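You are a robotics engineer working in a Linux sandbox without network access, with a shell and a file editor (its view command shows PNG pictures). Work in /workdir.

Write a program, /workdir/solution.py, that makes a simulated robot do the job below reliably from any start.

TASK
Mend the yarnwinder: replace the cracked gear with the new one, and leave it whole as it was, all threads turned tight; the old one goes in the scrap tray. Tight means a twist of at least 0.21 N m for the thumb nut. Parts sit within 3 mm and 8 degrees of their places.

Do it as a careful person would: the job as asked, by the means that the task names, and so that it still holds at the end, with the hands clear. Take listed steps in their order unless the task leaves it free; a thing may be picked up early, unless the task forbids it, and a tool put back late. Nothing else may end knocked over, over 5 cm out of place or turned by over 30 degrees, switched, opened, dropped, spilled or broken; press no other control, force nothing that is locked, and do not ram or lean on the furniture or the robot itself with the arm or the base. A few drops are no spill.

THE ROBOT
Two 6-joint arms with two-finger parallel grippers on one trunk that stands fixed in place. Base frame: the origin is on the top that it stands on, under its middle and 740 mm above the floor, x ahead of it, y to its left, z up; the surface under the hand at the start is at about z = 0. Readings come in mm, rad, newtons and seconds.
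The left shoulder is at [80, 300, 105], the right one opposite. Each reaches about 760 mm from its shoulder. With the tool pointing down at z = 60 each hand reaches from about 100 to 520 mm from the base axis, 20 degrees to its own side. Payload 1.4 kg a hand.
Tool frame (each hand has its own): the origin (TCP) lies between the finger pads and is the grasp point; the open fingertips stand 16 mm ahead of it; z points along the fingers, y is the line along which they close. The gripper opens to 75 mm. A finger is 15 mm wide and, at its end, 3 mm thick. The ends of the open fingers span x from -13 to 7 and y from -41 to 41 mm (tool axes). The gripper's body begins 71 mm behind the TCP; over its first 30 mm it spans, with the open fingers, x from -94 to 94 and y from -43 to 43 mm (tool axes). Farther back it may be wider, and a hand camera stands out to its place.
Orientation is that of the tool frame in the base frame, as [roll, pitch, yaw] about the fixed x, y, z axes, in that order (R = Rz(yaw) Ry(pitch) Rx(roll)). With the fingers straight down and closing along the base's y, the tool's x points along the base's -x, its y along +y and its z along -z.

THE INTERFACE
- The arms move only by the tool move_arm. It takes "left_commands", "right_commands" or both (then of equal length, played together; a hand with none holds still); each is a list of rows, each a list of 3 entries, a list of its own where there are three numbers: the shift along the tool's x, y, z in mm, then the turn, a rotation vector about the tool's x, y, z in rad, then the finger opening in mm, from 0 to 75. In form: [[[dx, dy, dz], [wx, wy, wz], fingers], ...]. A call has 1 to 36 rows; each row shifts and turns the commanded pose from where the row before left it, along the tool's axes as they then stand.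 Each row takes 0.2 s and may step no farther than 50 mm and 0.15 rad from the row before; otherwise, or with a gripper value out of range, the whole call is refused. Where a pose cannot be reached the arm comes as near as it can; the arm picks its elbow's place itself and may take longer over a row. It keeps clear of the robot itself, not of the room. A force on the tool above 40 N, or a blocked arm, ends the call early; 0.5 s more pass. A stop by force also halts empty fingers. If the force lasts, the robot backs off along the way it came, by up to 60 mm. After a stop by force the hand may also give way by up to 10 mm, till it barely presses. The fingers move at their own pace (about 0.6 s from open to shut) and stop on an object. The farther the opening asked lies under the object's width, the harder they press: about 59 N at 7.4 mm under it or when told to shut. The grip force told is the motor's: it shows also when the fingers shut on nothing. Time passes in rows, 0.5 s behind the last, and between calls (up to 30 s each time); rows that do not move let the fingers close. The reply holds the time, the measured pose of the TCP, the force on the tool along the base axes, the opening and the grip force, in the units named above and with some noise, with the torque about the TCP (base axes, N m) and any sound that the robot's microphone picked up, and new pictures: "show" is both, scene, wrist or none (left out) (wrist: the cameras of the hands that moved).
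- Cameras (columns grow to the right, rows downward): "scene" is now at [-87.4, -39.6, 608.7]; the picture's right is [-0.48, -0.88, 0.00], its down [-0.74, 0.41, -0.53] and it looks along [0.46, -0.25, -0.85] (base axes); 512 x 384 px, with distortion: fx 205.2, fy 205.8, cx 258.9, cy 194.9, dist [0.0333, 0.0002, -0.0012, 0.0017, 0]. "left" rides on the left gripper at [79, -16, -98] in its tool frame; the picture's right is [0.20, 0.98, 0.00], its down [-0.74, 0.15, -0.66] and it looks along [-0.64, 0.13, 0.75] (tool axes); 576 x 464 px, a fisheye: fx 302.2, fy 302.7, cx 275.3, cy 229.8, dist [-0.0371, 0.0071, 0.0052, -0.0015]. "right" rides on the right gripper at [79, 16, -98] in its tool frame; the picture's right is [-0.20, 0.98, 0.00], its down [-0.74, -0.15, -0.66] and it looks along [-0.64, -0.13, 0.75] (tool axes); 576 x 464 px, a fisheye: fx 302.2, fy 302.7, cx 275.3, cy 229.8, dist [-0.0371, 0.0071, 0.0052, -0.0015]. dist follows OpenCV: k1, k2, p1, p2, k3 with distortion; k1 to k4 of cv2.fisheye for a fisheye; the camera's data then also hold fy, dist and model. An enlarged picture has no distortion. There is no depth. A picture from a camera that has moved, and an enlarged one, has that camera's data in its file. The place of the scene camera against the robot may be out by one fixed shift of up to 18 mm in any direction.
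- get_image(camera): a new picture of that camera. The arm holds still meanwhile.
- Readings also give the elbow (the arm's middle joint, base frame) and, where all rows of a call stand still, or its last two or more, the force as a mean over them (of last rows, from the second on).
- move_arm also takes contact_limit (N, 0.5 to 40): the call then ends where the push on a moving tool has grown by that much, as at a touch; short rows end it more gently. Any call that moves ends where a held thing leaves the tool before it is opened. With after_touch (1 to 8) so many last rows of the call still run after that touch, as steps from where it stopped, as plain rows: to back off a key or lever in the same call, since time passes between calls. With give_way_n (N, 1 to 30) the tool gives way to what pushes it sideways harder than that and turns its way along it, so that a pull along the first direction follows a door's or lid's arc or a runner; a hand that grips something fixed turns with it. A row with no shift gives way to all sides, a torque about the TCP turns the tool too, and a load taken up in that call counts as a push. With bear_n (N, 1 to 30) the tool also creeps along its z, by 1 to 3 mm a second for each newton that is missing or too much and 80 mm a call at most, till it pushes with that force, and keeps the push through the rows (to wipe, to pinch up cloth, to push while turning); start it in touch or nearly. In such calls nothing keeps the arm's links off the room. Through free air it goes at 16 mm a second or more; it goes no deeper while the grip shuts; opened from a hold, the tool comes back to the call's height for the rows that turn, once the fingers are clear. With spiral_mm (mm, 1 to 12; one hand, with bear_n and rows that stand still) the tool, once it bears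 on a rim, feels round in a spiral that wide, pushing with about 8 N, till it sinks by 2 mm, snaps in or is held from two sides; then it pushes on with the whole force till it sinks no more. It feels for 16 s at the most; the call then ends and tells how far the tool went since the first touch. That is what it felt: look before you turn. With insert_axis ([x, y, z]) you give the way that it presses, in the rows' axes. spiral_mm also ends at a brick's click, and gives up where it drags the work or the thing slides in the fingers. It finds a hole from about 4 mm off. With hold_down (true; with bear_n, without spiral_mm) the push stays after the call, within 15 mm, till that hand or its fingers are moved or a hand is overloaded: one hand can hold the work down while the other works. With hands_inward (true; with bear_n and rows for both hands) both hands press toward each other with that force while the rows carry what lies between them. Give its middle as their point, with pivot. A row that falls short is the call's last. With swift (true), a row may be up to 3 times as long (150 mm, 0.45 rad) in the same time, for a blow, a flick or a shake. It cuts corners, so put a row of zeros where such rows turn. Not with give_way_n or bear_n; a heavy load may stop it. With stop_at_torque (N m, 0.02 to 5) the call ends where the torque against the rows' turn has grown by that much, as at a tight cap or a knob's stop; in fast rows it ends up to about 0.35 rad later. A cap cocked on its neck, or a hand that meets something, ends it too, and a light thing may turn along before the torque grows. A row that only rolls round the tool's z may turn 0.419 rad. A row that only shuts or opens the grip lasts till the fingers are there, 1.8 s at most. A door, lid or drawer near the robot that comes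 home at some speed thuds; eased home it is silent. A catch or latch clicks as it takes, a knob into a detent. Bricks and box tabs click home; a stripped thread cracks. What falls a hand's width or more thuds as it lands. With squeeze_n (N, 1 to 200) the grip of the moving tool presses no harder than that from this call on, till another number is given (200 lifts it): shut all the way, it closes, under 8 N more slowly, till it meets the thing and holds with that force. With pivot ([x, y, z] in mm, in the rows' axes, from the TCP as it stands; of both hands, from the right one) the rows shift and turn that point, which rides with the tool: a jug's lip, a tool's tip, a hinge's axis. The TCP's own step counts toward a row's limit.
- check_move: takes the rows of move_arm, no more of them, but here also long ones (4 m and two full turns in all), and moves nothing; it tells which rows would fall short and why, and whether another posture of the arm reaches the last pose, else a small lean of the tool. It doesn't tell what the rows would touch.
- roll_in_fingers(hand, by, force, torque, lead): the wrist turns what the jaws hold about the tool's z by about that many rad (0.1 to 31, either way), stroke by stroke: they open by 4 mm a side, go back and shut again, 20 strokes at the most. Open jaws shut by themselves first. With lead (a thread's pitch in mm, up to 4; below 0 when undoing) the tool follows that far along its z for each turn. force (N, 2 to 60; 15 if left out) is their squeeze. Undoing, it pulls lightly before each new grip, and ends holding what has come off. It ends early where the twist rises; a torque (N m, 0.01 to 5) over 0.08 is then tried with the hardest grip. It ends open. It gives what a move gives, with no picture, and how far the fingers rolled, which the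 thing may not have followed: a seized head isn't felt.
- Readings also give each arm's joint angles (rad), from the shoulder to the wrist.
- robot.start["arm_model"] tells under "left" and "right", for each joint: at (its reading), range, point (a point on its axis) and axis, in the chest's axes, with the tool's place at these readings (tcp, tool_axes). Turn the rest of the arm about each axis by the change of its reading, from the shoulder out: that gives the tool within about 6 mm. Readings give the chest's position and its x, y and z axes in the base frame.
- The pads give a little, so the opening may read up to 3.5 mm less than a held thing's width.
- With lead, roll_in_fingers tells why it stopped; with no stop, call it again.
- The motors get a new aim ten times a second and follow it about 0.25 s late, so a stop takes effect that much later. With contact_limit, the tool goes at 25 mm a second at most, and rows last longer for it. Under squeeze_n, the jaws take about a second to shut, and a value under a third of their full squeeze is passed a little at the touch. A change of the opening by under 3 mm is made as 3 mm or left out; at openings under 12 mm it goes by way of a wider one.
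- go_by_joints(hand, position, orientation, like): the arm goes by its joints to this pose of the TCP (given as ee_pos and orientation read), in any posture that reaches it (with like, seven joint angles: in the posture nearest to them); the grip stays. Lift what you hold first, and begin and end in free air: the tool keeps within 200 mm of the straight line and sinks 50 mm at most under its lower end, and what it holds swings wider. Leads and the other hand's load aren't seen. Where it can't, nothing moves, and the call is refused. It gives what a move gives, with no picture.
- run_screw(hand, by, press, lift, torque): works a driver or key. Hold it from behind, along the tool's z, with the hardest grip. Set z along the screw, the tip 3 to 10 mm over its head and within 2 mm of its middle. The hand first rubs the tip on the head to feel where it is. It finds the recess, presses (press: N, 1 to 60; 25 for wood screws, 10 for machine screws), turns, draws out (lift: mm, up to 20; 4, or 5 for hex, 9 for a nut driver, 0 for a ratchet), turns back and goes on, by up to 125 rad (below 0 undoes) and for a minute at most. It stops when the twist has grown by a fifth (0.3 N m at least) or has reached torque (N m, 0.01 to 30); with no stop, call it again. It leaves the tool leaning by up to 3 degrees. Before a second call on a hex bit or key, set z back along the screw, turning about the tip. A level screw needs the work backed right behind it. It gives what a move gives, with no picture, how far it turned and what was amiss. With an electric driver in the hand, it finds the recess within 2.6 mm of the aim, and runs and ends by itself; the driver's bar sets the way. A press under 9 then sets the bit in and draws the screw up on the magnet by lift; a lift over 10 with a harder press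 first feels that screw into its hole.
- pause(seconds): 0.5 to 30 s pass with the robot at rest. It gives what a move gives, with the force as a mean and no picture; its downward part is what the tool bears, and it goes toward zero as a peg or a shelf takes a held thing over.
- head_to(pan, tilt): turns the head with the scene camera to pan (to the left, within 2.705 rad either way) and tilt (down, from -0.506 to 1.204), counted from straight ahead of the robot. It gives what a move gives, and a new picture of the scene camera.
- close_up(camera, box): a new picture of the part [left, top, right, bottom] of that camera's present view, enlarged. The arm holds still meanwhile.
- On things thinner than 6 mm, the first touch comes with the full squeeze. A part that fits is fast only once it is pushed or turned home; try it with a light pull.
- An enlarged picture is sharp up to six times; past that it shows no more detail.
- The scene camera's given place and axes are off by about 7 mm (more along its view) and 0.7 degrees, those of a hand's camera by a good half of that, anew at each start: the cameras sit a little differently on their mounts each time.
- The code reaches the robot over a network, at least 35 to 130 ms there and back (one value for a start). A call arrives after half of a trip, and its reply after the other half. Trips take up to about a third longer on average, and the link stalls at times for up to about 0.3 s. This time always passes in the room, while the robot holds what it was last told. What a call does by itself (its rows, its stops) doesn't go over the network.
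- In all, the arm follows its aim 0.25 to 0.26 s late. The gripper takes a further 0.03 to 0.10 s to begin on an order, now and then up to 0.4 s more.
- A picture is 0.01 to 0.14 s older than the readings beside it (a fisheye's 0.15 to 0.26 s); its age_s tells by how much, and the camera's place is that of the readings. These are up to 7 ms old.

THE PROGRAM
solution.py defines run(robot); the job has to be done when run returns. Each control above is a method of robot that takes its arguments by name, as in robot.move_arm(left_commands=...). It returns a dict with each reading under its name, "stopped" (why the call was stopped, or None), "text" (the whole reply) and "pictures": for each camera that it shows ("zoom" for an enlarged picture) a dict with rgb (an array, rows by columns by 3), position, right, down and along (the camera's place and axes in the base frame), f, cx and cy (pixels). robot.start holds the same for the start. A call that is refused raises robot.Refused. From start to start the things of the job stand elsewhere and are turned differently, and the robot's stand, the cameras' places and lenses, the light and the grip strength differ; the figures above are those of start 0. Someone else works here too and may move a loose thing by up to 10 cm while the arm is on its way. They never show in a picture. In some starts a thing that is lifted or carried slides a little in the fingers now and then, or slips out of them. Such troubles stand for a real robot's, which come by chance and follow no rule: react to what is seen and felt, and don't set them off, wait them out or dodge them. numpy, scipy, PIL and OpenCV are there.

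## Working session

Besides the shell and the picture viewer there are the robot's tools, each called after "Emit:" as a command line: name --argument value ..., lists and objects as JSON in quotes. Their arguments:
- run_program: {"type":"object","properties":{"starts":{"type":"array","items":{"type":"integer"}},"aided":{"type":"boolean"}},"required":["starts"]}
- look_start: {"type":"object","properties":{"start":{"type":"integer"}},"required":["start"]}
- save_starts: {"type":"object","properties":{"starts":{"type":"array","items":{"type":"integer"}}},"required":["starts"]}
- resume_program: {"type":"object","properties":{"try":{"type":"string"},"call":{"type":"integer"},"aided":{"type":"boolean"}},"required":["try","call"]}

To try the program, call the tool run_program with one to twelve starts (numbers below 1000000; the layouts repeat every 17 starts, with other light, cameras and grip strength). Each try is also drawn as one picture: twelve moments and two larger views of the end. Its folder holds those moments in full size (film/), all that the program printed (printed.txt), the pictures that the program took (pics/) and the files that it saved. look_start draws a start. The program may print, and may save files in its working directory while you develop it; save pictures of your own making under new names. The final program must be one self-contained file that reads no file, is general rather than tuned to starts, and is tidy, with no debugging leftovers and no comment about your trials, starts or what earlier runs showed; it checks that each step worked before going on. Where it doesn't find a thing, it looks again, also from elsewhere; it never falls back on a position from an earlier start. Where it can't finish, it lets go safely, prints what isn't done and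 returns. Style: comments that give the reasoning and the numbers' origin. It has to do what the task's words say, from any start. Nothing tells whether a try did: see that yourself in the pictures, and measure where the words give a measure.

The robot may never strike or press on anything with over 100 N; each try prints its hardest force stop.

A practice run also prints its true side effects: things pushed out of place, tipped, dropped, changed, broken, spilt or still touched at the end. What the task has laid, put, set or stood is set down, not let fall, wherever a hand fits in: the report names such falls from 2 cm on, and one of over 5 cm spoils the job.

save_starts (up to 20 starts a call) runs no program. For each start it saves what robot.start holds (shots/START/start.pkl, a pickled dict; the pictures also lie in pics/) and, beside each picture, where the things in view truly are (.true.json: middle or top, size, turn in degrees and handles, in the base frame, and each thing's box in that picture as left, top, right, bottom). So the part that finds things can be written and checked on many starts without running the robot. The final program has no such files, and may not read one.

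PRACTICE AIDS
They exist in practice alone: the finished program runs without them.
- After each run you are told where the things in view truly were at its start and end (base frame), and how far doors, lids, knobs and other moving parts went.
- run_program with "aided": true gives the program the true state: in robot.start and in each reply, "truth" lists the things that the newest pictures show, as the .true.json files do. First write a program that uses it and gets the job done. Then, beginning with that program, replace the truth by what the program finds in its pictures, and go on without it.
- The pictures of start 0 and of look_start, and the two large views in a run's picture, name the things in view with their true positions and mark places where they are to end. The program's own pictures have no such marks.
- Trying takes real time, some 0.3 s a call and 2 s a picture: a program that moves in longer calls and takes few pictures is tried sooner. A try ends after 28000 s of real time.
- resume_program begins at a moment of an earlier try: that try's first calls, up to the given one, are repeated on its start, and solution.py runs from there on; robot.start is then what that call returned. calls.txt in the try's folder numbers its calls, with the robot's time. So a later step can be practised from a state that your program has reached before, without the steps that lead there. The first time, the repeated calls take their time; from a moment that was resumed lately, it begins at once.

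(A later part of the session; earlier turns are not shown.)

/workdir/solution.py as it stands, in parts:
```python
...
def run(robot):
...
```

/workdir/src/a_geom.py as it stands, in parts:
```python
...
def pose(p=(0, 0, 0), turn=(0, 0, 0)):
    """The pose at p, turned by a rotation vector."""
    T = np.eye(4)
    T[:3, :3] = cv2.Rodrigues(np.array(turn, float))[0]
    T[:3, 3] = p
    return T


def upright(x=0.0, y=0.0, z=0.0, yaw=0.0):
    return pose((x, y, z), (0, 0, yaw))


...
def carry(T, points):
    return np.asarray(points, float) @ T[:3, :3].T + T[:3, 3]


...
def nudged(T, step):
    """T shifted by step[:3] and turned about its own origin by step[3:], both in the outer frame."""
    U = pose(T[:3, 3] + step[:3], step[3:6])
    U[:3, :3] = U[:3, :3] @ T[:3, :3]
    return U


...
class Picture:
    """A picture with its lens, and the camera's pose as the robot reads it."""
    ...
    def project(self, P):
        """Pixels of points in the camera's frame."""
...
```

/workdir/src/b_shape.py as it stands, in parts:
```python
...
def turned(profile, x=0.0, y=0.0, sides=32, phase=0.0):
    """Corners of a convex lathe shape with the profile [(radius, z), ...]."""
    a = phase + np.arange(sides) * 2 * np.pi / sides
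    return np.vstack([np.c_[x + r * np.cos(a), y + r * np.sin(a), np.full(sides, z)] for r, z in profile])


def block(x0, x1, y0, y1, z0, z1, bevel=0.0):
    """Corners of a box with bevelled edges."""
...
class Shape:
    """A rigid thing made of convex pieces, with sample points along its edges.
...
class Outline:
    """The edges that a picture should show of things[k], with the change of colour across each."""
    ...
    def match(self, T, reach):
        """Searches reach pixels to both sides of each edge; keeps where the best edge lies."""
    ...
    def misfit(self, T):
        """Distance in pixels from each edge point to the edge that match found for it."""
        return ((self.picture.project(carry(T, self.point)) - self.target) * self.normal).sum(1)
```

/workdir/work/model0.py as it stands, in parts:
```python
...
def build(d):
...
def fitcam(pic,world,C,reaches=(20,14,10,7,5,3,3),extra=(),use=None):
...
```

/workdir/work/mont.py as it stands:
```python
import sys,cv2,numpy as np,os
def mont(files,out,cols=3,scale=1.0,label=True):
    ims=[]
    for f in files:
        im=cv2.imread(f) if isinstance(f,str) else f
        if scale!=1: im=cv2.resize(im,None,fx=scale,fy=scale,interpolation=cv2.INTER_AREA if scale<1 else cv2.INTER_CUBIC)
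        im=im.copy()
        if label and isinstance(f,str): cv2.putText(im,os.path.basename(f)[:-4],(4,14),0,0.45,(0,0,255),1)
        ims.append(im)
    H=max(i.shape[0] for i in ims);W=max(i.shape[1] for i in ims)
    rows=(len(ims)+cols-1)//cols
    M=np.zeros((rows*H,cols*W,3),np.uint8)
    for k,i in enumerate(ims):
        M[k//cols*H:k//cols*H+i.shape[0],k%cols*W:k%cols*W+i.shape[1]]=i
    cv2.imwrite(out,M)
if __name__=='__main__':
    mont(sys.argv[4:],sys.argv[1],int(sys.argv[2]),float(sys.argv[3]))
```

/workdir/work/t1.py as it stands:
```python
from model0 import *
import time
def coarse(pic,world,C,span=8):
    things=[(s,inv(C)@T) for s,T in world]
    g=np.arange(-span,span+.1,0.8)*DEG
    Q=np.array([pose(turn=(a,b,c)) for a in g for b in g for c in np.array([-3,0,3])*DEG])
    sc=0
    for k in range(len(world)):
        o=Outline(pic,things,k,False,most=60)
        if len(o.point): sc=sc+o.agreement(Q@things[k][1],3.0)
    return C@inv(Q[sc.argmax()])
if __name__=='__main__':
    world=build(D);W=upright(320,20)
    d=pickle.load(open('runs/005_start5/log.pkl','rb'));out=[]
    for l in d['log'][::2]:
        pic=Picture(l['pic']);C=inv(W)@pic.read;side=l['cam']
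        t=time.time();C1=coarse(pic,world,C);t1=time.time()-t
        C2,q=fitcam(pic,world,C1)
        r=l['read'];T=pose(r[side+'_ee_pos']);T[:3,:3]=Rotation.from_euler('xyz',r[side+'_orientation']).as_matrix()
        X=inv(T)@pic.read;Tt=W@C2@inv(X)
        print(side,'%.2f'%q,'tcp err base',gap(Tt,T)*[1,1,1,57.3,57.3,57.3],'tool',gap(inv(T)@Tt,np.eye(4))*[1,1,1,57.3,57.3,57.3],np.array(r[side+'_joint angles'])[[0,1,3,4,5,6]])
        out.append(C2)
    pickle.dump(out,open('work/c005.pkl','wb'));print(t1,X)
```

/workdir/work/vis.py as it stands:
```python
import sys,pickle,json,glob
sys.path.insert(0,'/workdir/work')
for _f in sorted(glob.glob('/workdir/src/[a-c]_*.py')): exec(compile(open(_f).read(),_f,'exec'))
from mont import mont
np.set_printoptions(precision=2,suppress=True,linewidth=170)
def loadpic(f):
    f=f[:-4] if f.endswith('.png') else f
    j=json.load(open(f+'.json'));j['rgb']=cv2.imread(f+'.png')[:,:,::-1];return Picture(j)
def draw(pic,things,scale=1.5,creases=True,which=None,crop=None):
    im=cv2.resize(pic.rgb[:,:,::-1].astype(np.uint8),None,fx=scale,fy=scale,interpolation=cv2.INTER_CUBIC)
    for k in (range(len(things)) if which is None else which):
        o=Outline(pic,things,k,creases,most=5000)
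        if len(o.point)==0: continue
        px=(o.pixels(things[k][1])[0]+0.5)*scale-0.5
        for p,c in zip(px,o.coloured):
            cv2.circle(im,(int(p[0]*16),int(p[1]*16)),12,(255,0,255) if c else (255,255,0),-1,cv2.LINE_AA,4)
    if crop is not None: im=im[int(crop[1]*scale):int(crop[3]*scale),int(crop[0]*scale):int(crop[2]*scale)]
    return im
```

View /workdir/work/a.png

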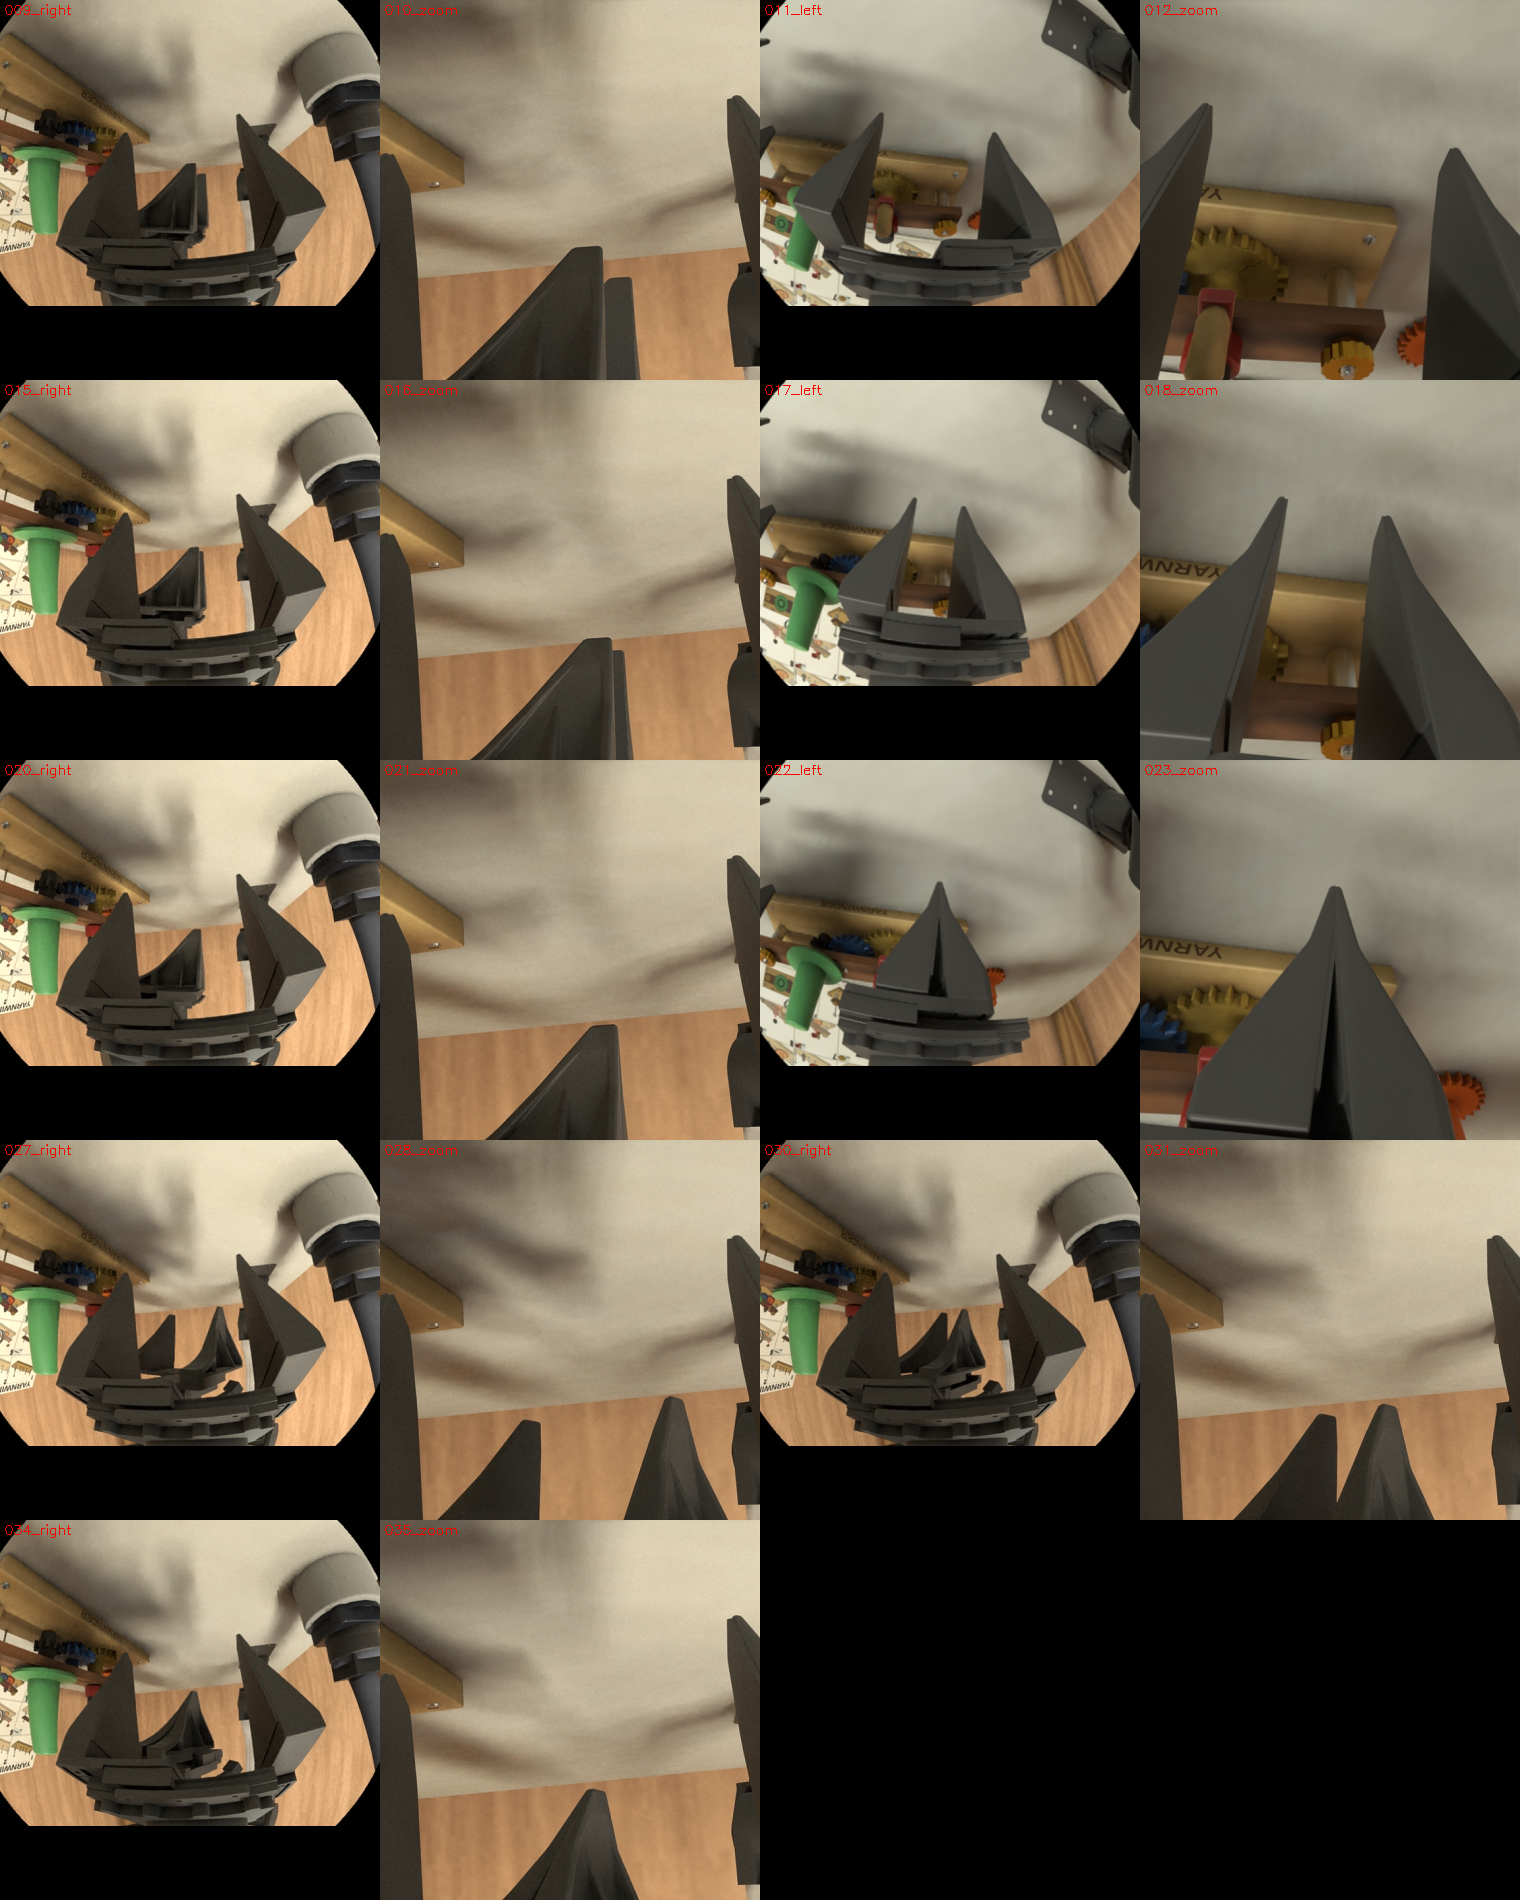

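```bash
cd /workdir
python3 - <<'EOF'
import pickle
d=pickle.load(open('runs/006_start5/log.pkl','rb'))
for i in (12,18,20):
    r=d['log'][i]['read']
    print(i,[l for l in r['text'].split('\n') if not l.startswith(('left_','right_','chest','head'))]); print(list(r.keys()))
EOF
python3 - <<'EOF'
import sys; sys.path.insert(0,'work')
from vis import *
a=[cv2.imread('runs/006_start5/pics/%s.png'%n) for n in ('020_right','027_right')]
a=[cv2.resize(i[200:400,180:400],None,fx=3.4,fy=3.4,interpolation=cv2.INTER_CUBIC) for i in a]
a=[(255*(i/255.)**0.6).astype(np.uint8) for i in a]
mont(a,'work/a.png',2)
EOF
```

```text
12 ['t: 26.5', "left joints allow a turn about the tool's z of: [0.0, -2.269]"]
['stopped', 'text', 't', 'left_ee_pos', 'left_orientation', 'left_ft_force', 'left_mean force', 'left_moment', 'left_width', 'left_grip_force', 'left_joint angles', 'left_elbow', 'right_ee_pos', 'right_orientation', 'right_ft_force', 'right_mean force', 'right_moment', 'right_width', 'right_grip_force', 'right_joint angles', 'right_elbow', "left joints allow a turn about the tool's z of", 'chest position', 'chest axes', 'head pan, tilt']
18 ['t: 32.5', 'right hand out of reach, approached as far as the arm can: row 1 (row 1: the arm would meet the other arm; short by 17.0 mm and 0.122 rad)', "right joints allow a turn about the tool's z of: [0.0, -1.92]"]
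['stopped', 'text', 't', 'left_ee_pos', 'left_orientation', 'left_ft_force', 'left_moment', 'left_width', 'left_grip_force', 'left_joint angles', 'left_elbow', 'right_ee_pos', 'right_orientation', 'right_ft_force', 'right_moment', 'right_width', 'right_grip_force', 'right_joint angles', 'right_elbow', 'right hand out of reach, approached as far as the arm can', "right joints allow a turn about the tool's z of", 'chest position', 'chest axes', 'head pan, tilt']
20 ['t: 34.9', "right joints allow a turn about the tool's z of: [0.0, -1.92]"]
['stopped', 'text', 't', 'left_ee_pos', 'left_orientation', 'left_ft_force', 'left_mean force', 'left_moment', 'left_width', 'left_grip_force', 'left_joint angles', 'left_elbow', 'right_ee_pos', 'right_orientation', 'right_ft_force', 'right_mean force', 'right_moment', 'right_width', 'right_grip_force', 'right_joint angles', 'right_elbow', "right joints allow a turn about the tool's z of", 'chest position', 'chest axes', 'head pan, tilt']
```

View /workdir/work/a.png

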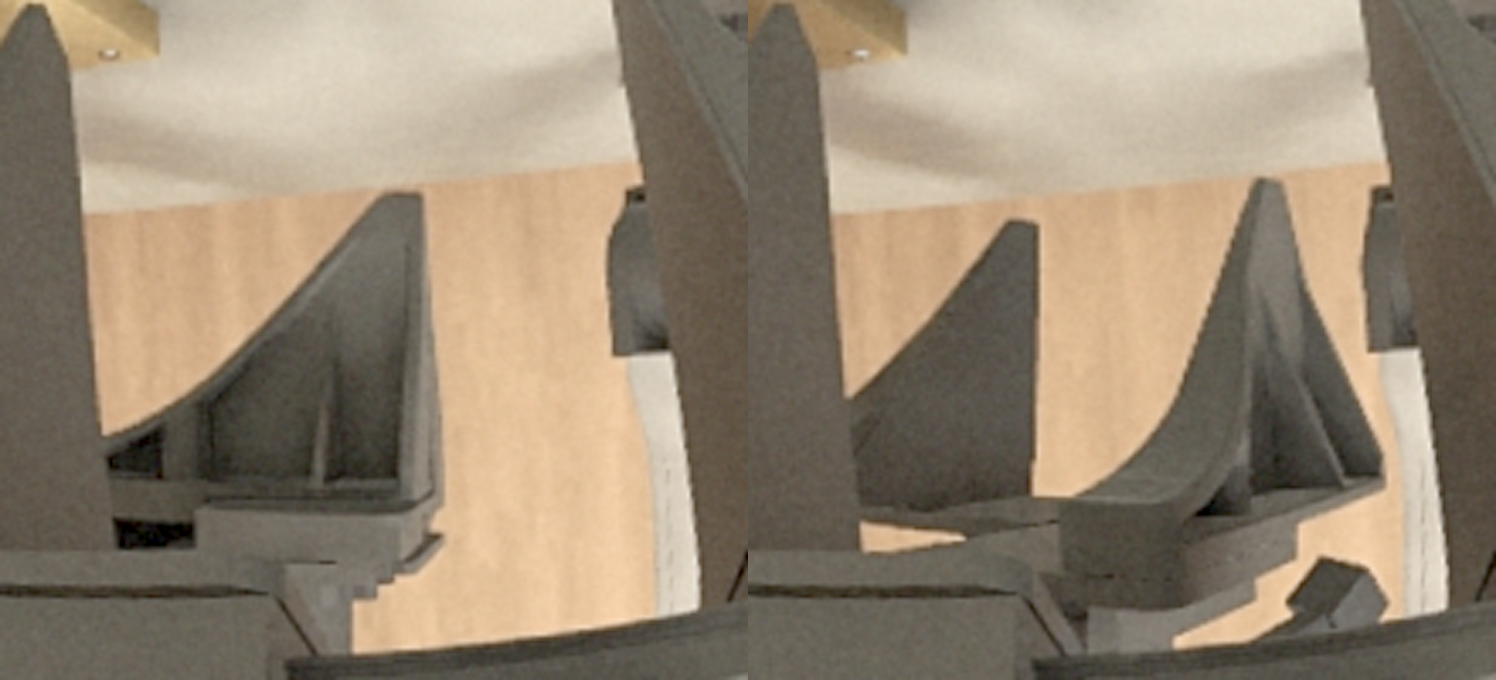

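```bash
cd /workdir; cat >> work/vis.py <<'EOF'
def rdT(r,side):
    T=pose(r[side+'_ee_pos']);T[:3,:3]=Rotation.from_euler('xyz',r[side+'_orientation']).as_matrix();return T
U6=np.array([1,1,1,57.3,57.3,57.3])
EOF
python3 - <<'EOF'
import sys; sys.path.insert(0,'work')
from vis import *
ims=[]
for s in range(17):
    st=pickle.load(open(f'shots/{s}/start.pkl','rb'))
    for side in ('left','right'):
        p=Picture(st['pictures'][side]);X=inv(rdT(st,side))@p.read
        if s<6: print(s,side,X[:3,3],X[:3,2],p.f,p.centre,p.dist,p.size)
        if side=='left' and s<12:
            im=cv2.resize(p.rgb[:,:,::-1].astype(np.uint8),None,fx=1.5,fy=1.5,interpolation=cv2.INTER_CUBIC)
            for y in (37.5,-37.5,40.5,-40.5):
              for x,z in ((7,16),(-1,16),(7,0),(-13,0),(7,-40)):
                u=(p.project(carry(inv(X),[x,y,z]))+.5)*1.5-.5
                cv2.circle(im,(int(u[0]*16),int(u[1]*16)),24,(0,0,255) if abs(y)<38 else (0,255,0),-1,cv2.LINE_AA,4)
            ims.append(im[200:480,150:650])
mont(ims,'work/a.png',3)
EOF
```

```text
0 left [ 78.71 -16.39 -97.48] [-0.64  0.14  0.75] [302.2 302.7] [275.3 229.8] [-0.04  0.01  0.01 -0.  ] [576 464]
0 right [ 78.55  16.86 -97.85] [-0.64 -0.13  0.75] [302.2 302.7] [275.3 229.8] [-0.04  0.01  0.01 -0.  ] [576 464]
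1 left [ 79.11 -16.29 -97.66] [-0.64  0.13  0.75] [302.2 302.7] [275.3 229.8] [-0.04  0.01  0.01 -0.  ] [576 464]
1 right [ 79.31  16.3  -97.47] [-0.64 -0.13  0.76] [302.2 302.7] [275.3 229.8] [-0.04  0.01  0.01 -0.  ] [576 464]
2 left [ 78.36 -16.26 -97.57] [-0.64  0.13  0.75] [302.2 302.7] [275.3 229.8] [-0.04  0.01  0.01 -0.  ] [576 464]
2 right [ 78.35  16.16 -97.62] [-0.64 -0.13  0.75] [302.2 302.7] [275.3 229.8] [-0.04  0.01  0.01 -0.  ] [576 464]
3 left [ 78.86 -16.65 -97.28] [-0.64  0.14  0.75] [302.2 302.7] [275.3 229.8] [-0.04  0.01  0.01 -0.  ] [576 464]
3 right [ 79.15  16.15 -97.32] [-0.64 -0.13  0.75] [302.2 302.7] [275.3 229.8] [-0.04  0.01  0.01 -0.  ] [576 464]
4 left [ 78.43 -16.51 -97.44] [-0.64  0.13  0.76] [302.2 302.7] [275.3 229.8] [-0.04  0.01  0.01 -0.  ] [576 464]
4 right [ 78.81  15.89 -97.58] [-0.64 -0.13  0.76] [302.2 302.7] [275.3 229.8] [-0.04  0.01  0.01 -0.  ] [576 464]
5 left [ 78.33 -16.32 -97.57] [-0.64  0.13  0.75] [302.2 302.7] [275.3 229.8] [-0.04  0.01  0.01 -0.  ] [576 464]
5 right [ 78.19  16.6  -97.38] [-0.64 -0.13  0.75] [302.2 302.7] [275.3 229.8] [-0.04  0.01  0.01 -0.  ] [576 464]
```

View /workdir/work/a.png

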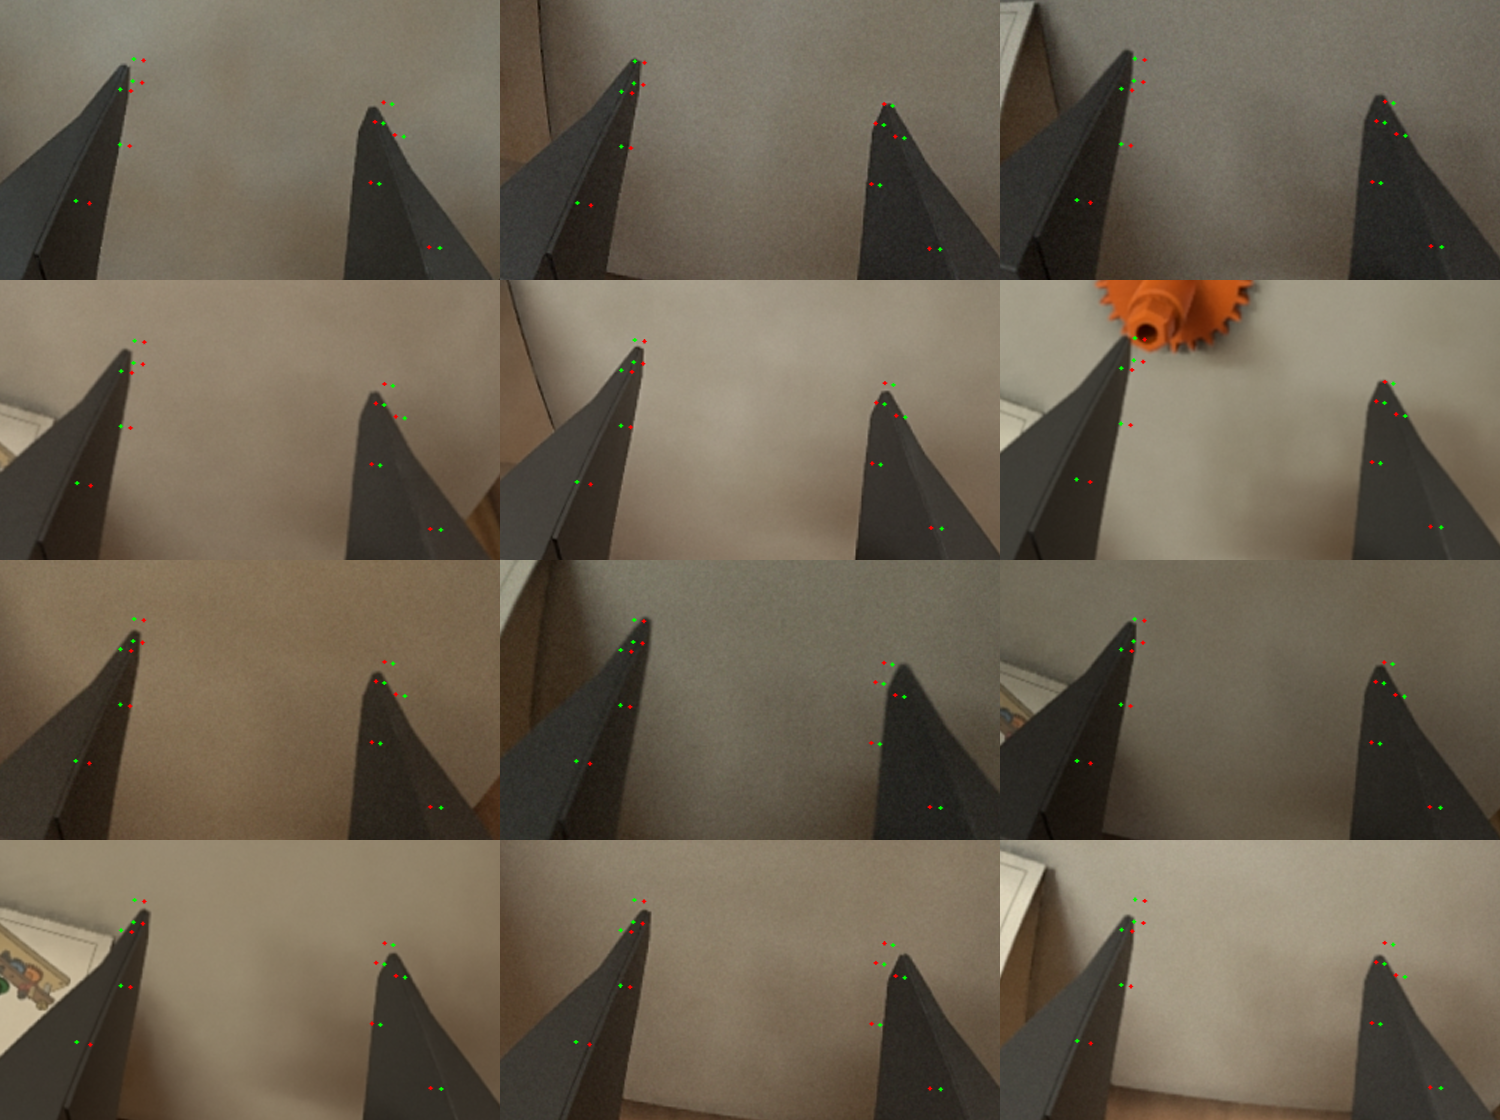

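```bash
cd /workdir; cat > work/bundle.py <<'EOF'
from vis import *
from scipy.spatial import cKDTree
def bundle(builders,D,free,views,theta,sig,reaches=(8,6,4,3,3),creases=False,dsig=3.0,verbose=True,theta0=None):
    """builders: {key: fn(D)->Shape}; views: list of (pic, fn(theta)->[(key,T)], idx, usekeys)"""
    D=dict(D);D0=dict(D);theta=np.array(theta,float);theta0=theta.copy() if theta0 is None else theta0;nf=len(free);n=nf+len(theta)
    for reach in reaches:
        shapes={k:b(D) for k,b in builders.items()}
        pert={}
        for j,p in enumerate(free):
            for k,b in builders.items():
                if p not in getattr(b,'uses',free): continue
                s=b({**D,p:D[p]+0.02})
                if s.corners.shape==shapes[k].corners.shape and np.allclose(s.corners,shapes[k].corners) and np.allclose(s.point.sum(0),shapes[k].point.sum(0)): continue
                pert[j,k]=(s,cKDTree(s.point))
        H=np.zeros((n,n));g=np.zeros(n);st=[]
        for pic,fn,idx,use in views:
            th=fn(theta);things=[(shapes[k],T) for k,T in th];thp=[fn(theta+np.eye(len(theta))[i]*sig[i]*1e-3) for i in idx];good=tot=1e-9
            for m,(k,T) in enumerate(th):
                if use and k not in use: continue
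                o=Outline(pic,things,m,creases)
                if len(o.point)<2: continue
                o.match(T,reach);r=o.misfit(T);J=np.zeros((len(r),n));P=o.point.copy()
                for i,tp in zip(idx,thp): J[:,nf+i]=(o.misfit(tp[m][1])-r)/(sig[i]*1e-3)
                for j in range(nf):
                    if (j,k) in pert:
                        s,tree=pert[j,k];dd,ii=tree.query(P);o.point=np.where(dd[:,None]<0.1,s.point[ii],P);J[:,j]=(o.misfit(T)-r)/0.02;o.point=P
                w=o.weight*o.found/(1+(r/(reach/3))**2)**2
                H+=J.T@(J*w[:,None]);g+=J.T@(w*r);good+=(o.weight*o.found*(abs(r)<1)).sum();tot+=o.weight.sum()
            st.append(good/tot)
        H*=0.3;g*=0.3
        pr=np.r_[np.full(nf,1/dsig**2),1/np.array(sig)**2];dev=np.r_[[D[p]-D0[p] for p in free],theta-theta0]
        cov=np.linalg.inv(H+np.diag(pr));step=-cov@(g+pr*dev)
        for j,p in enumerate(free): D[p]+=step[j]
        theta+=step[nf:]
    if verbose:
        print('inliers',np.array(st));print(', '.join('%s=%.2f(%.2f)'%(p,D[p],cov[j,j]**.5) for j,p in enumerate(free)))
    return D,theta
def uses(*names):
    def f(b): b.uses=' '.join(names).split();return b
    return f
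EOF
cat > work/fing.py <<'EOF'
from bundle import *
FD=dict(z0=15.5,n0=7,f0=-1,t0=2.5,u0=2.5,z1=-12,n1=8.5,f1=-21,t1=8,u1=6,z2=-55,n2=11,f2=-52,t2=30,u2=10,i2=0)
def finger(d,s):
    sec=lambda k,i=0:[(d['n%d'%k],s*i,d['z%d'%k]),(d['f%d'%k],s*i,d['z%d'%k]),(d['n%d'%k],s*d['t%d'%k],d['z%d'%k]),(d['f%d'%k],s*d['u%d'%k],d['z%d'%k])]
    return Shape([(np.array(sec(0)+sec(1),float),'finger',1),(np.array(sec(1)+sec(2,d['i2']),float),'finger',0.5)],spacing=1.0)
B={'a':lambda d:finger(d,1),'b':lambda d:finger(d,-1),'body':uses('')(lambda d:Shape([(block(-70,14,-45,45,-90,-48),'finger',0)]))}
def mount(side):
    s=1 if side=='right' else -1
    X=pose((78.7,s*16.3,-97.5));u,_,v=np.linalg.svd(np.array([[-s*.2,.98,0],[-.737,-s*.151,-.659],[-.644,-s*.132,.753]]).T);X[:3,:3]=u@v;return X
def view(pic,side,w,k):
    def fn(th):
        Xi=inv(nudged(mount(side),th[6*k:6*k+6]));return [('a',Xi@pose((0,w/2,0))),('b',Xi@pose((0,-w/2,0))),('body',Xi)]
    return (pic,fn,list(range(6*k,6*k+6)),None)
if __name__=='__main__':
    views=[];d=pickle.load(open('runs/006_start5/log.pkl','rb'))
    for i,l in enumerate(d['log']):
        if l['cam']=='left': views.append(view(Picture(l['pic']),'left',l['read']['left_width'],0))
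        elif i>=18: views.append(view(Picture(l['pic']),'right',l['read']['right_width'],1))
    k=2;Xs=[]
    for s in range(17):
        st=pickle.load(open(f'shots/{s}/start.pkl','rb'))
        for side in ('left','right'):
            p=Picture(st['pictures'][side]);Xs.append(gap(inv(rdT(st,side))@p.read,mount(side))*U6*([1,1,1,1,1,1] if side=='left' else [1,-1,1,-1,1,-1]))
            views.append(view(p,side,75,k));k+=1
    print('given mount - nominal',np.mean(Xs,0),np.std(Xs,0))
    sig=([3,3,3]+[.3*DEG]*3)*k
    Dn,th=bundle(B,FD,['t1','t2','f1','f2'],views,np.zeros(6*k),sig,reaches=(16,12,10,8),dsig=8)
    Dn,th=bundle(B,Dn,'z0 f0 t0 z1 n1 f1 t1 n2 f2 t2 i2'.split(),views,th,sig,reaches=(8,6,5,4,3,3),dsig=4,theta0=np.zeros(6*k))
    t=th.reshape(-1,6)*U6;print(t[:2],t[2::2].mean(0),t[3::2].mean(0),t[2:].std(0))
    pickle.dump((Dn,th),open('work/fing.pkl','wb'))
    sh={k:b(Dn) for k,b in B.items()}
    mont([draw(v[0],[(sh[k],T) for k,T in v[1](th)],0.85,False) for v in [views[i] for i in (1,3,5,7,11,13)]],'work/a.png',3)
EOF
python3 work/fing.py
```

```text
given mount - nominal [-0.05 -0.07 -0.    0.03  0.11 -0.15] [0.32 0.32 0.17 0.06 0.07 0.06]
inliers [0.33 0.25 0.3  0.26 0.32 0.26 0.53 0.34 0.62 0.46 0.63 0.32 0.48 0.3  0.11 0.04 0.68 0.38 0.68 0.22 0.51 0.47 0.59 0.64 0.65 0.47 0.59 0.64 0.67 0.33 0.67 0.68 0.67
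 0.61 0.65 0.29 0.61 0.57 0.65 0.66 0.58 0.24 0.66 0.11 0.65 0.52 0.49 0.6  0.45 0.7 ]
t1=6.99(0.06), t2=25.74(0.14), f1=-25.89(0.18), f2=-52.33(2.41)
inliers [0.82 0.96 0.89 0.81 0.06 0.05 0.75 0.76 0.84 0.55 0.89 0.81 0.83 0.69 0.06 0.04 0.91 0.52 0.9  0.36 0.85 0.91 0.91 0.88 0.91 0.83 0.92 0.92 0.89 0.78 0.79 0.92 0.92
 0.87 0.9  0.91 0.86 0.81 0.79 0.91 0.87 0.71 0.88 0.23 0.91 0.87 0.88 0.87 0.86 0.92]
z0=14.50(0.19), f0=-4.15(0.27), t0=2.72(0.06), z1=-11.58(0.25), n1=7.21(0.17), f1=-25.43(0.20), t1=7.19(0.12), n2=7.05(0.27), f2=-54.82(2.83), t2=25.41(0.23), i2=4.17(0.24)
[[-2.08  3.52  1.86  0.18 -0.18 -0.16]
 [-2.6  -0.8   1.55  0.24  0.25 -0.42]] [ 0.89  0.96 -0.41 -0.06  0.01 -0.06] [ 0.85 -0.98 -0.49 -0.09 -0.01  0.08] [3.32 2.46 2.5  0.16 0.09 0.14]
```

View /workdir/work/a.png

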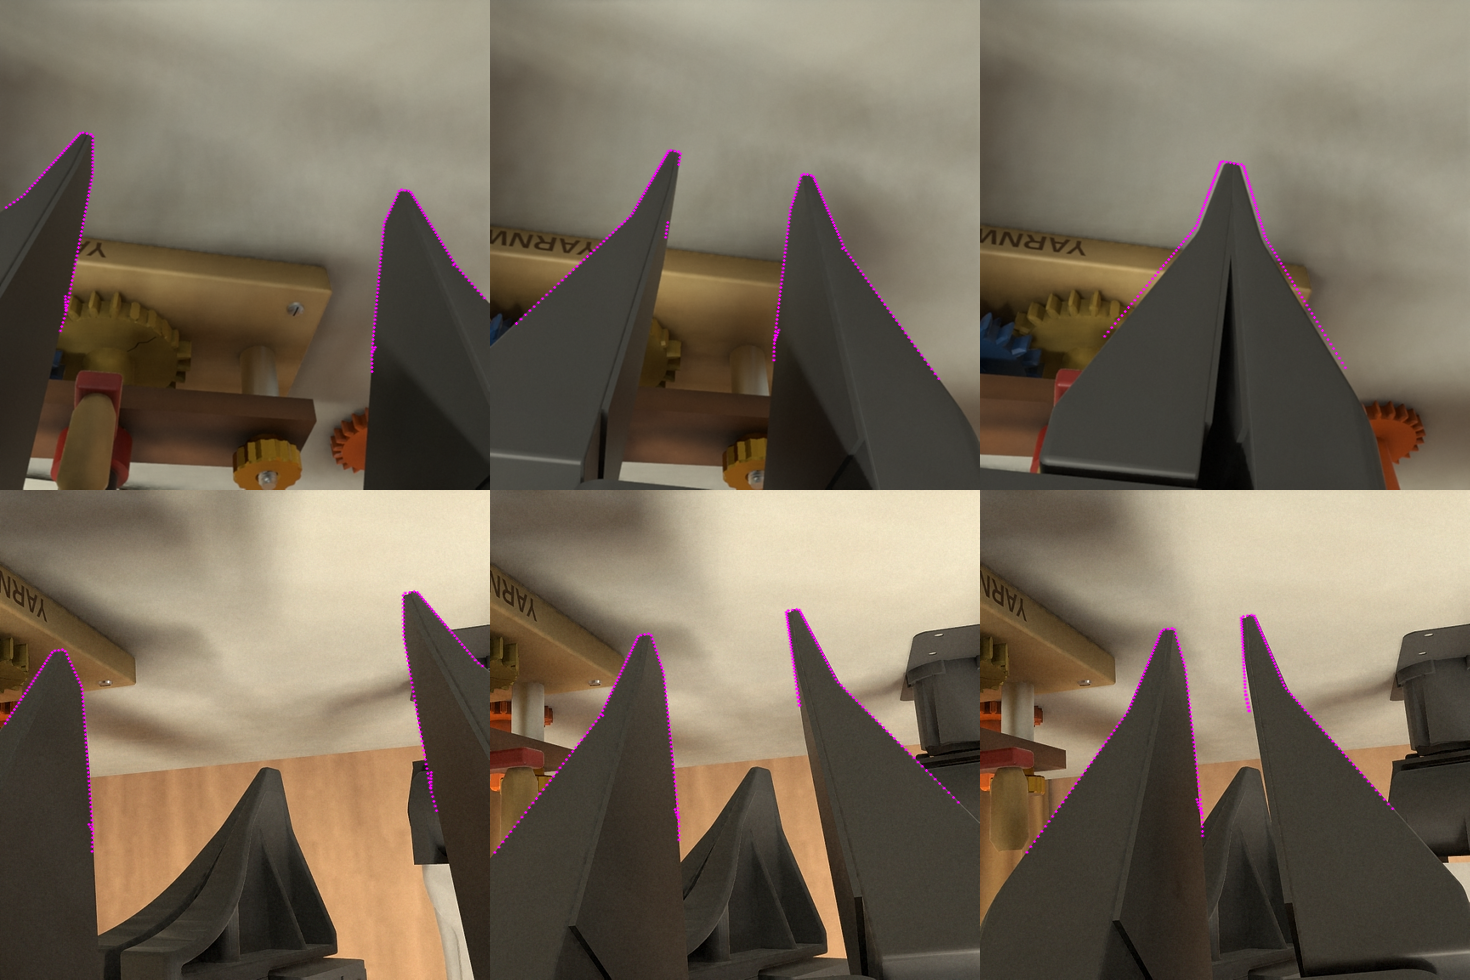

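```bash
cd /workdir; python3 - <<'EOF'
s=open('work/fing.py').read()
s=s.replace("FD=dict(z0=15.5,n0=7,f0=-1,t0=2.5,u0=2.5,z1=-12,n1=8.5,f1=-21,t1=8,u1=6,z2=-55,n2=11,f2=-52,t2=30,u2=10,i2=0)","FD=dict(z0=15.5,n0=7,f0=-3,t0=2.7,u0=2.,z1=-11,n1=7.2,f1=-23,t1=7.2,u1=4,z2=-55,n2=7,f2=-54,t2=25.4,u2=10,i0=0,i1=1,i2=3)")
s=s.replace("sec(0)+sec(1)","sec(0,d['i0'])+sec(1,d['i1'])").replace("sec(1)+sec(2","sec(1,d['i1'])+sec(2")
s=s.replace("        if l['cam']=='left'","        if l['read'][l['cam']+'_width']<5: continue\n        if l['cam']=='left'")
s=s.replace("['t1','t2','f1','f2']","['t1','t2','f1','f2','i1']").replace("'z0 f0 t0 z1 n1 f1 t1 n2 f2 t2 i2'","'z0 f0 t0 z1 n1 f1 t1 n2 f2 t2 i0 i1 i2'").replace("(8,6,5,4,3,3)","(8,6,5,4,3,3,3,3)").replace("(1,3,5,7,11,13)","(1,3,5,9,11)")
s=s.replace("    mont(","    print(np.c_[t[2::2,:3],t[3::2,:3]])\n    mont(")
open('work/fing.py','w').write(s)
EOF
python3 work/fing.py
```

```text
given mount - nominal [-0.05 -0.07 -0.    0.03  0.11 -0.15] [0.32 0.32 0.17 0.06 0.07 0.06]
inliers [0.43 0.24 0.31 0.26 0.68 0.67 0.82 0.54 0.88 0.81 0.82 0.7  0.91 0.5  0.89 0.69 0.86 0.9  0.87 0.88 0.91 0.83 0.91 0.91 0.89 0.75 0.8  0.91 0.92 0.87 0.89 0.91 0.85
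 0.81 0.78 0.91 0.87 0.6  0.87 0.25 0.91 0.82 0.88 0.83 0.87 0.91]
t1=7.49(0.05), t2=25.85(0.09), f1=-27.13(0.23), f2=-43.43(2.01), i1=0.41(0.05)
inliers [0.81 0.92 0.85 0.83 0.7  0.84 0.83 0.64 0.93 0.88 0.92 0.78 0.91 0.53 0.9  0.88 0.86 0.9  0.9  0.87 0.91 0.84 0.92 0.91 0.89 0.81 0.81 0.92 0.91 0.88 0.9  0.91 0.87
 0.82 0.79 0.92 0.88 0.72 0.88 0.52 0.91 0.87 0.89 0.87 0.88 0.92]
z0=14.58(0.30), f0=-4.57(0.19), t0=2.71(0.08), z1=-10.89(0.29), n1=6.73(0.20), f1=-27.00(0.30), t1=7.43(0.11), n2=6.99(0.32), f2=-47.68(2.78), t2=25.49(0.25), i0=-0.05(0.06), i1=0.48(0.07), i2=4.01(0.22)
[[-2.    3.61  2.06  0.18 -0.22 -0.08]
 [-2.49 -0.58  1.84  0.3   0.17 -0.36]] [ 0.84  0.94 -0.26 -0.07  0.01 -0.04] [ 1.26 -0.92 -0.11 -0.1   0.01  0.06] [3.56 2.44 2.48 0.17 0.1  0.14]
[[ 2.34  4.31 -1.07  2.28 -0.69 -0.27]
 [-1.06  0.91  0.14  5.42  1.72  1.09]
 [-2.46  3.74 -1.65 -1.19 -0.44 -3.77]
 [ 3.23  3.49  0.04 -4.01 -0.42  4.49]
 [ 2.4   0.46 -0.83 -3.59 -0.76  1.15]
 [-2.49  3.55  1.9  -2.77 -0.29  1.94]
 [ 5.4   1.32 -2.84 -6.22 -2.3   5.05]
 [-3.48 -2.63  3.    1.18  0.73 -0.48]
 [ 1.15  2.7  -1.   -0.95 -0.12 -2.66]
 [ 2.59 -2.1   0.67  4.49  2.7  -1.12]
 [-1.03 -3.32  5.62  1.49 -2.62 -0.87]
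 [ 3.55  1.86  1.44  7.47 -4.21 -2.02]
 [ 1.08 -3.13 -2.17  0.31  1.74 -3.69]
 [ 4.38  2.3  -0.24  7.08 -1.32 -0.47]
 [ 0.51  1.46 -3.3   3.04 -4.3   2.12]
 [-6.77  1.8   1.32  2.83 -0.32 -2.18]
 [ 4.9  -0.71 -5.48  4.48 -4.76 -0.1 ]]
```

```bash
cd /workdir
cat > work/wind.py <<'EOF'
from bundle import *
from fing import finger,mount
import model0
FD=dict(z0=15.2,n0=6.6,f0=-5,t0=2.7,u0=2.,z1=-10.3,n1=6.3,f1=-27.4,t1=7.4,u1=4,z2=-54.4,n2=6.6,f2=-48,t2=25.5,u2=10,i0=0,i1=.5,i2=4)
FA,FB,HB=finger(FD,1),finger(FD,-1),Shape([(block(-70,14,-45,45,-90,-48),'finger',0)])
G=lambda d:type('G',(),d)
D=dict(px=50,py=150,pz=18,pb=1.2,pb0=0,sx=38,sy=137,sr=4.0,sh=1.8,post=9,stud=4,studz=86,studt=2.8,studc=2,bx=21,by=143,bz0=56,bz1=67,bb=0.5,
  nr=14.6,nz0=67,nz1=82,nb=.8,cr=40,cz0=70,cz1=74,cr0=19,cr1=15,cz=155,cb=2,capr=11,capz=100,capb=2.5,capc=2.5,hr=15,hz0=70,hz1=84,kw=8,kl=48,kz=77,kx=38,kr=8.5,kt=113,kb=4,kc=3,kyaw=0,
  groot=32.5,gtip=38.5,gz0=21,gz1=29,gph=0,dz0=31,dz1=39,droot=26.5,dtip=32.5,dph=0,wx=40,wy=-85,wz=145,gy=52,cy=-45)
@uses('px py pz pb pb0 sx sy sr sh stud studz studt studc wx wy post')
def base(d):
    g=G(d);return Shape([(block(-g.px,g.px,-g.py,g.py,g.pb0,g.pz,g.pb),'beech',1)]
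      +[(turned([(g.sr,g.pz),(g.sr,g.pz+0.6),(g.sr*.6,g.pz+g.sh)],a*g.sx,b*g.sy,16),'steel',1) for a in(1,-1) for b in(1,-1)]
      +[(turned([(g.post,g.pz),(g.post,56)],0,b*125),'steel',0) for b in(1,-1)]
      +[(turned([(g.stud,56),(g.stud,g.studz-g.studc),(g.studt,g.studz)],0,b*125,16),'steel',0.3) for b in(1,-1)]
      +[(turned([(1.5,g.pz),(1.5,g.wz)],g.wx,g.wy,8),'steel',0.01)])
@uses('bx by bz0 bz1 bb')
def bar(d): g=G(d);return Shape([(block(-g.bx,g.bx,-g.by,g.by,g.bz0,g.bz1,g.bb),'walnut',1)])
@uses('nr nz0 nz1 nb')
def nut(d): g=G(d);return Shape([(turned([(g.nr-g.nb,g.nz0),(g.nr,g.nz0+g.nb),(g.nr,g.nz1-g.nb),(g.nr-g.nb,g.nz1)]),'brass',1)])
@uses('cr cz0 cz1 cr0 cr1 cz cb cy')
def cone(d): g=G(d);return Shape([(turned([(g.cr,g.cz0),(g.cr,g.cz1)],0,g.cy,sides=48),'green',1),(turned([(g.cr0,g.cz1),(g.cr1,g.cz-g.cb),(g.cr1-g.cb,g.cz)],0,g.cy),'green',1)])
@uses('capr capz capb capc gy')
def cap(d): g=G(d);return Shape([(turned([(g.capr,85),(g.capr,g.capz-g.capb),(g.capr-g.capc,g.capz)],0,g.gy),'black',1)])
@uses('hr hz0 hz1 kw kl kz kx kr kt kb kc gy kyaw')
def crank(d):
    g=G(d);T=upright(0,g.gy,0,g.kyaw*DEG);return Shape([(carry(T,c),m,1) for c,m in [(turned([(g.hr,g.hz0),(g.hr,g.hz1)]),'red'),(block(-g.kl,0,-g.kw,g.kw,g.hz0,g.kz,.6),'red'),(turned([(g.kr,g.kz),(g.kr,g.kt-g.kb),(g.kr-g.kc,g.kt)],-g.kx,0,24),'knob')]])
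gear=uses('')(lambda d:Shape([(turned([(37,20),(37,30)],0,52),'ochre',0),(turned([(10,30),(10,70)],0,52),'ochre',0),(turned([(31,30),(31,41)]),'blue',0),(turned([(15,20),(15,56)],0,-45),'black',0)]))
B=dict(base=base,bar=bar,nut=nut,cone=cone,cap=cap,crank=crank,gear=gear,fa=uses('')(lambda d:FA),fb=uses('')(lambda d:FB),hb=uses('')(lambda d:HB))
MT={'left':nudged(mount('left'),np.array([-2.4,3.6,2.6,0,0,0])),'right':nudged(mount('right'),np.array([-2.9,-.6,2.4,0,0,0]))}
def view(pic,C,k,side=None,w=75):
    def fn(th):
        Ci=inv(nudged(C,th[6*k:6*k+6]));t=[(n,Ci) for n in ('base','bar','cone','cap','crank','gear')]+[('nut',Ci@upright(0,y)) for y in (125,-125)]
        if side: Xi=inv(MT[side]);t+=[('fa',Xi@pose((0,w/2,0))),('fb',Xi@pose((0,-w/2,0))),('hb',Xi)]
        return t
    return (pic,fn,list(range(6*k,6*k+6)),('base','bar','cone','cap','crank','nut'))
if __name__=='__main__':
    d=pickle.load(open('runs/005_start5/log.pkl','rb'));Cs=pickle.load(open('work/c005.pkl','rb'));views=[]
    for i,l in enumerate(d['log']): views.append(view(Picture(l['pic']),Cs[i//2],i//2,l['cam']))
    p=loadpic('runs/003_start5/pics/008_zoom');C=model0.fitcam(p,model0.build(model0.D),inv(upright(320,20))@p.read)[0];k=len(Cs);Cs.append(C)
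    for n in ('008','009','010'): views.append(view(loadpic('runs/003_start5/pics/%s_zoom'%n),C,k))
    sig=([10]*3+[3*DEG]*3)*(k+1)
    free='px py pz pb pb0 sx sy sr bx bz0 bb nr nz1 cr cz0 cz1 cr0 cr1 cz cb cy capr capz capb hr hz0 hz1 kw kl kz kx kr kt kb gy kyaw studz wx wy'.split()
    Dn,th=bundle(B,D,free,views,np.zeros(6*k+6),sig,reaches=(7,5,4,3,3,3))
    Cs=[nudged(C,th[6*i:6*i+6]) for i,C in enumerate(Cs)]
    pickle.dump((Dn,Cs),open('work/wind.pkl','wb'))
    sh={k:b(Dn) for k,b in B.items()}
    mont([draw(v[0],[(sh[k],T) for k,T in v[1](th)],1.3,False)[:520] for v in [views[i] for i in (9,17,35,41)]],'work/a.png',2)
EOF
time python3 work/wind.py
```

```text
inliers [0.75 0.62 0.82 0.64 0.79 0.59 0.85 0.82 0.84 0.86 0.75 0.49 0.8  0.73 0.73 0.63 0.81 0.62 0.76 0.45 0.65 0.48 0.9  0.86 0.84 0.88 0.84 0.88 0.87 0.85 0.84 0.82 0.85
 0.84 0.89 0.89 0.94 0.93 0.9  0.86 0.86 0.87 0.88]
px=51.96(0.07), py=149.96(0.08), pz=17.85(0.18), pb=1.75(0.16), pb0=-0.40(0.20), sx=38.16(0.07), sy=135.00(0.08), sr=3.76(0.05), bx=20.94(0.04), bz0=54.52(0.24), bb=0.64(0.13), nr=13.80(0.05), nz1=81.91(0.18), cr=39.89(0.06), cz0=70.09(0.17), cz1=73.37(0.17), cr0=20.46(0.20), cr1=14.51(0.10), cz=154.04(0.39), cb=2.00(0.53), cy=-45.36(0.07), capr=10.87(0.05), capz=98.88(0.26), capb=2.68(0.28), hr=15.00(0.08), hz0=69.38(0.19), hz1=83.30(0.42), kw=7.63(0.07), kl=47.61(0.13), kz=76.87(0.28), kx=40.34(0.11), kr=7.87(0.07), kt=112.07(0.28), kb=4.89(0.45), gy=52.07(0.08), kyaw=0.16(0.12), studz=85.74(0.30), wx=40.08(2.82), wy=-85.07(2.67)
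real	0m10.572s
user	0m15.265s
sys	0m0.323s
```

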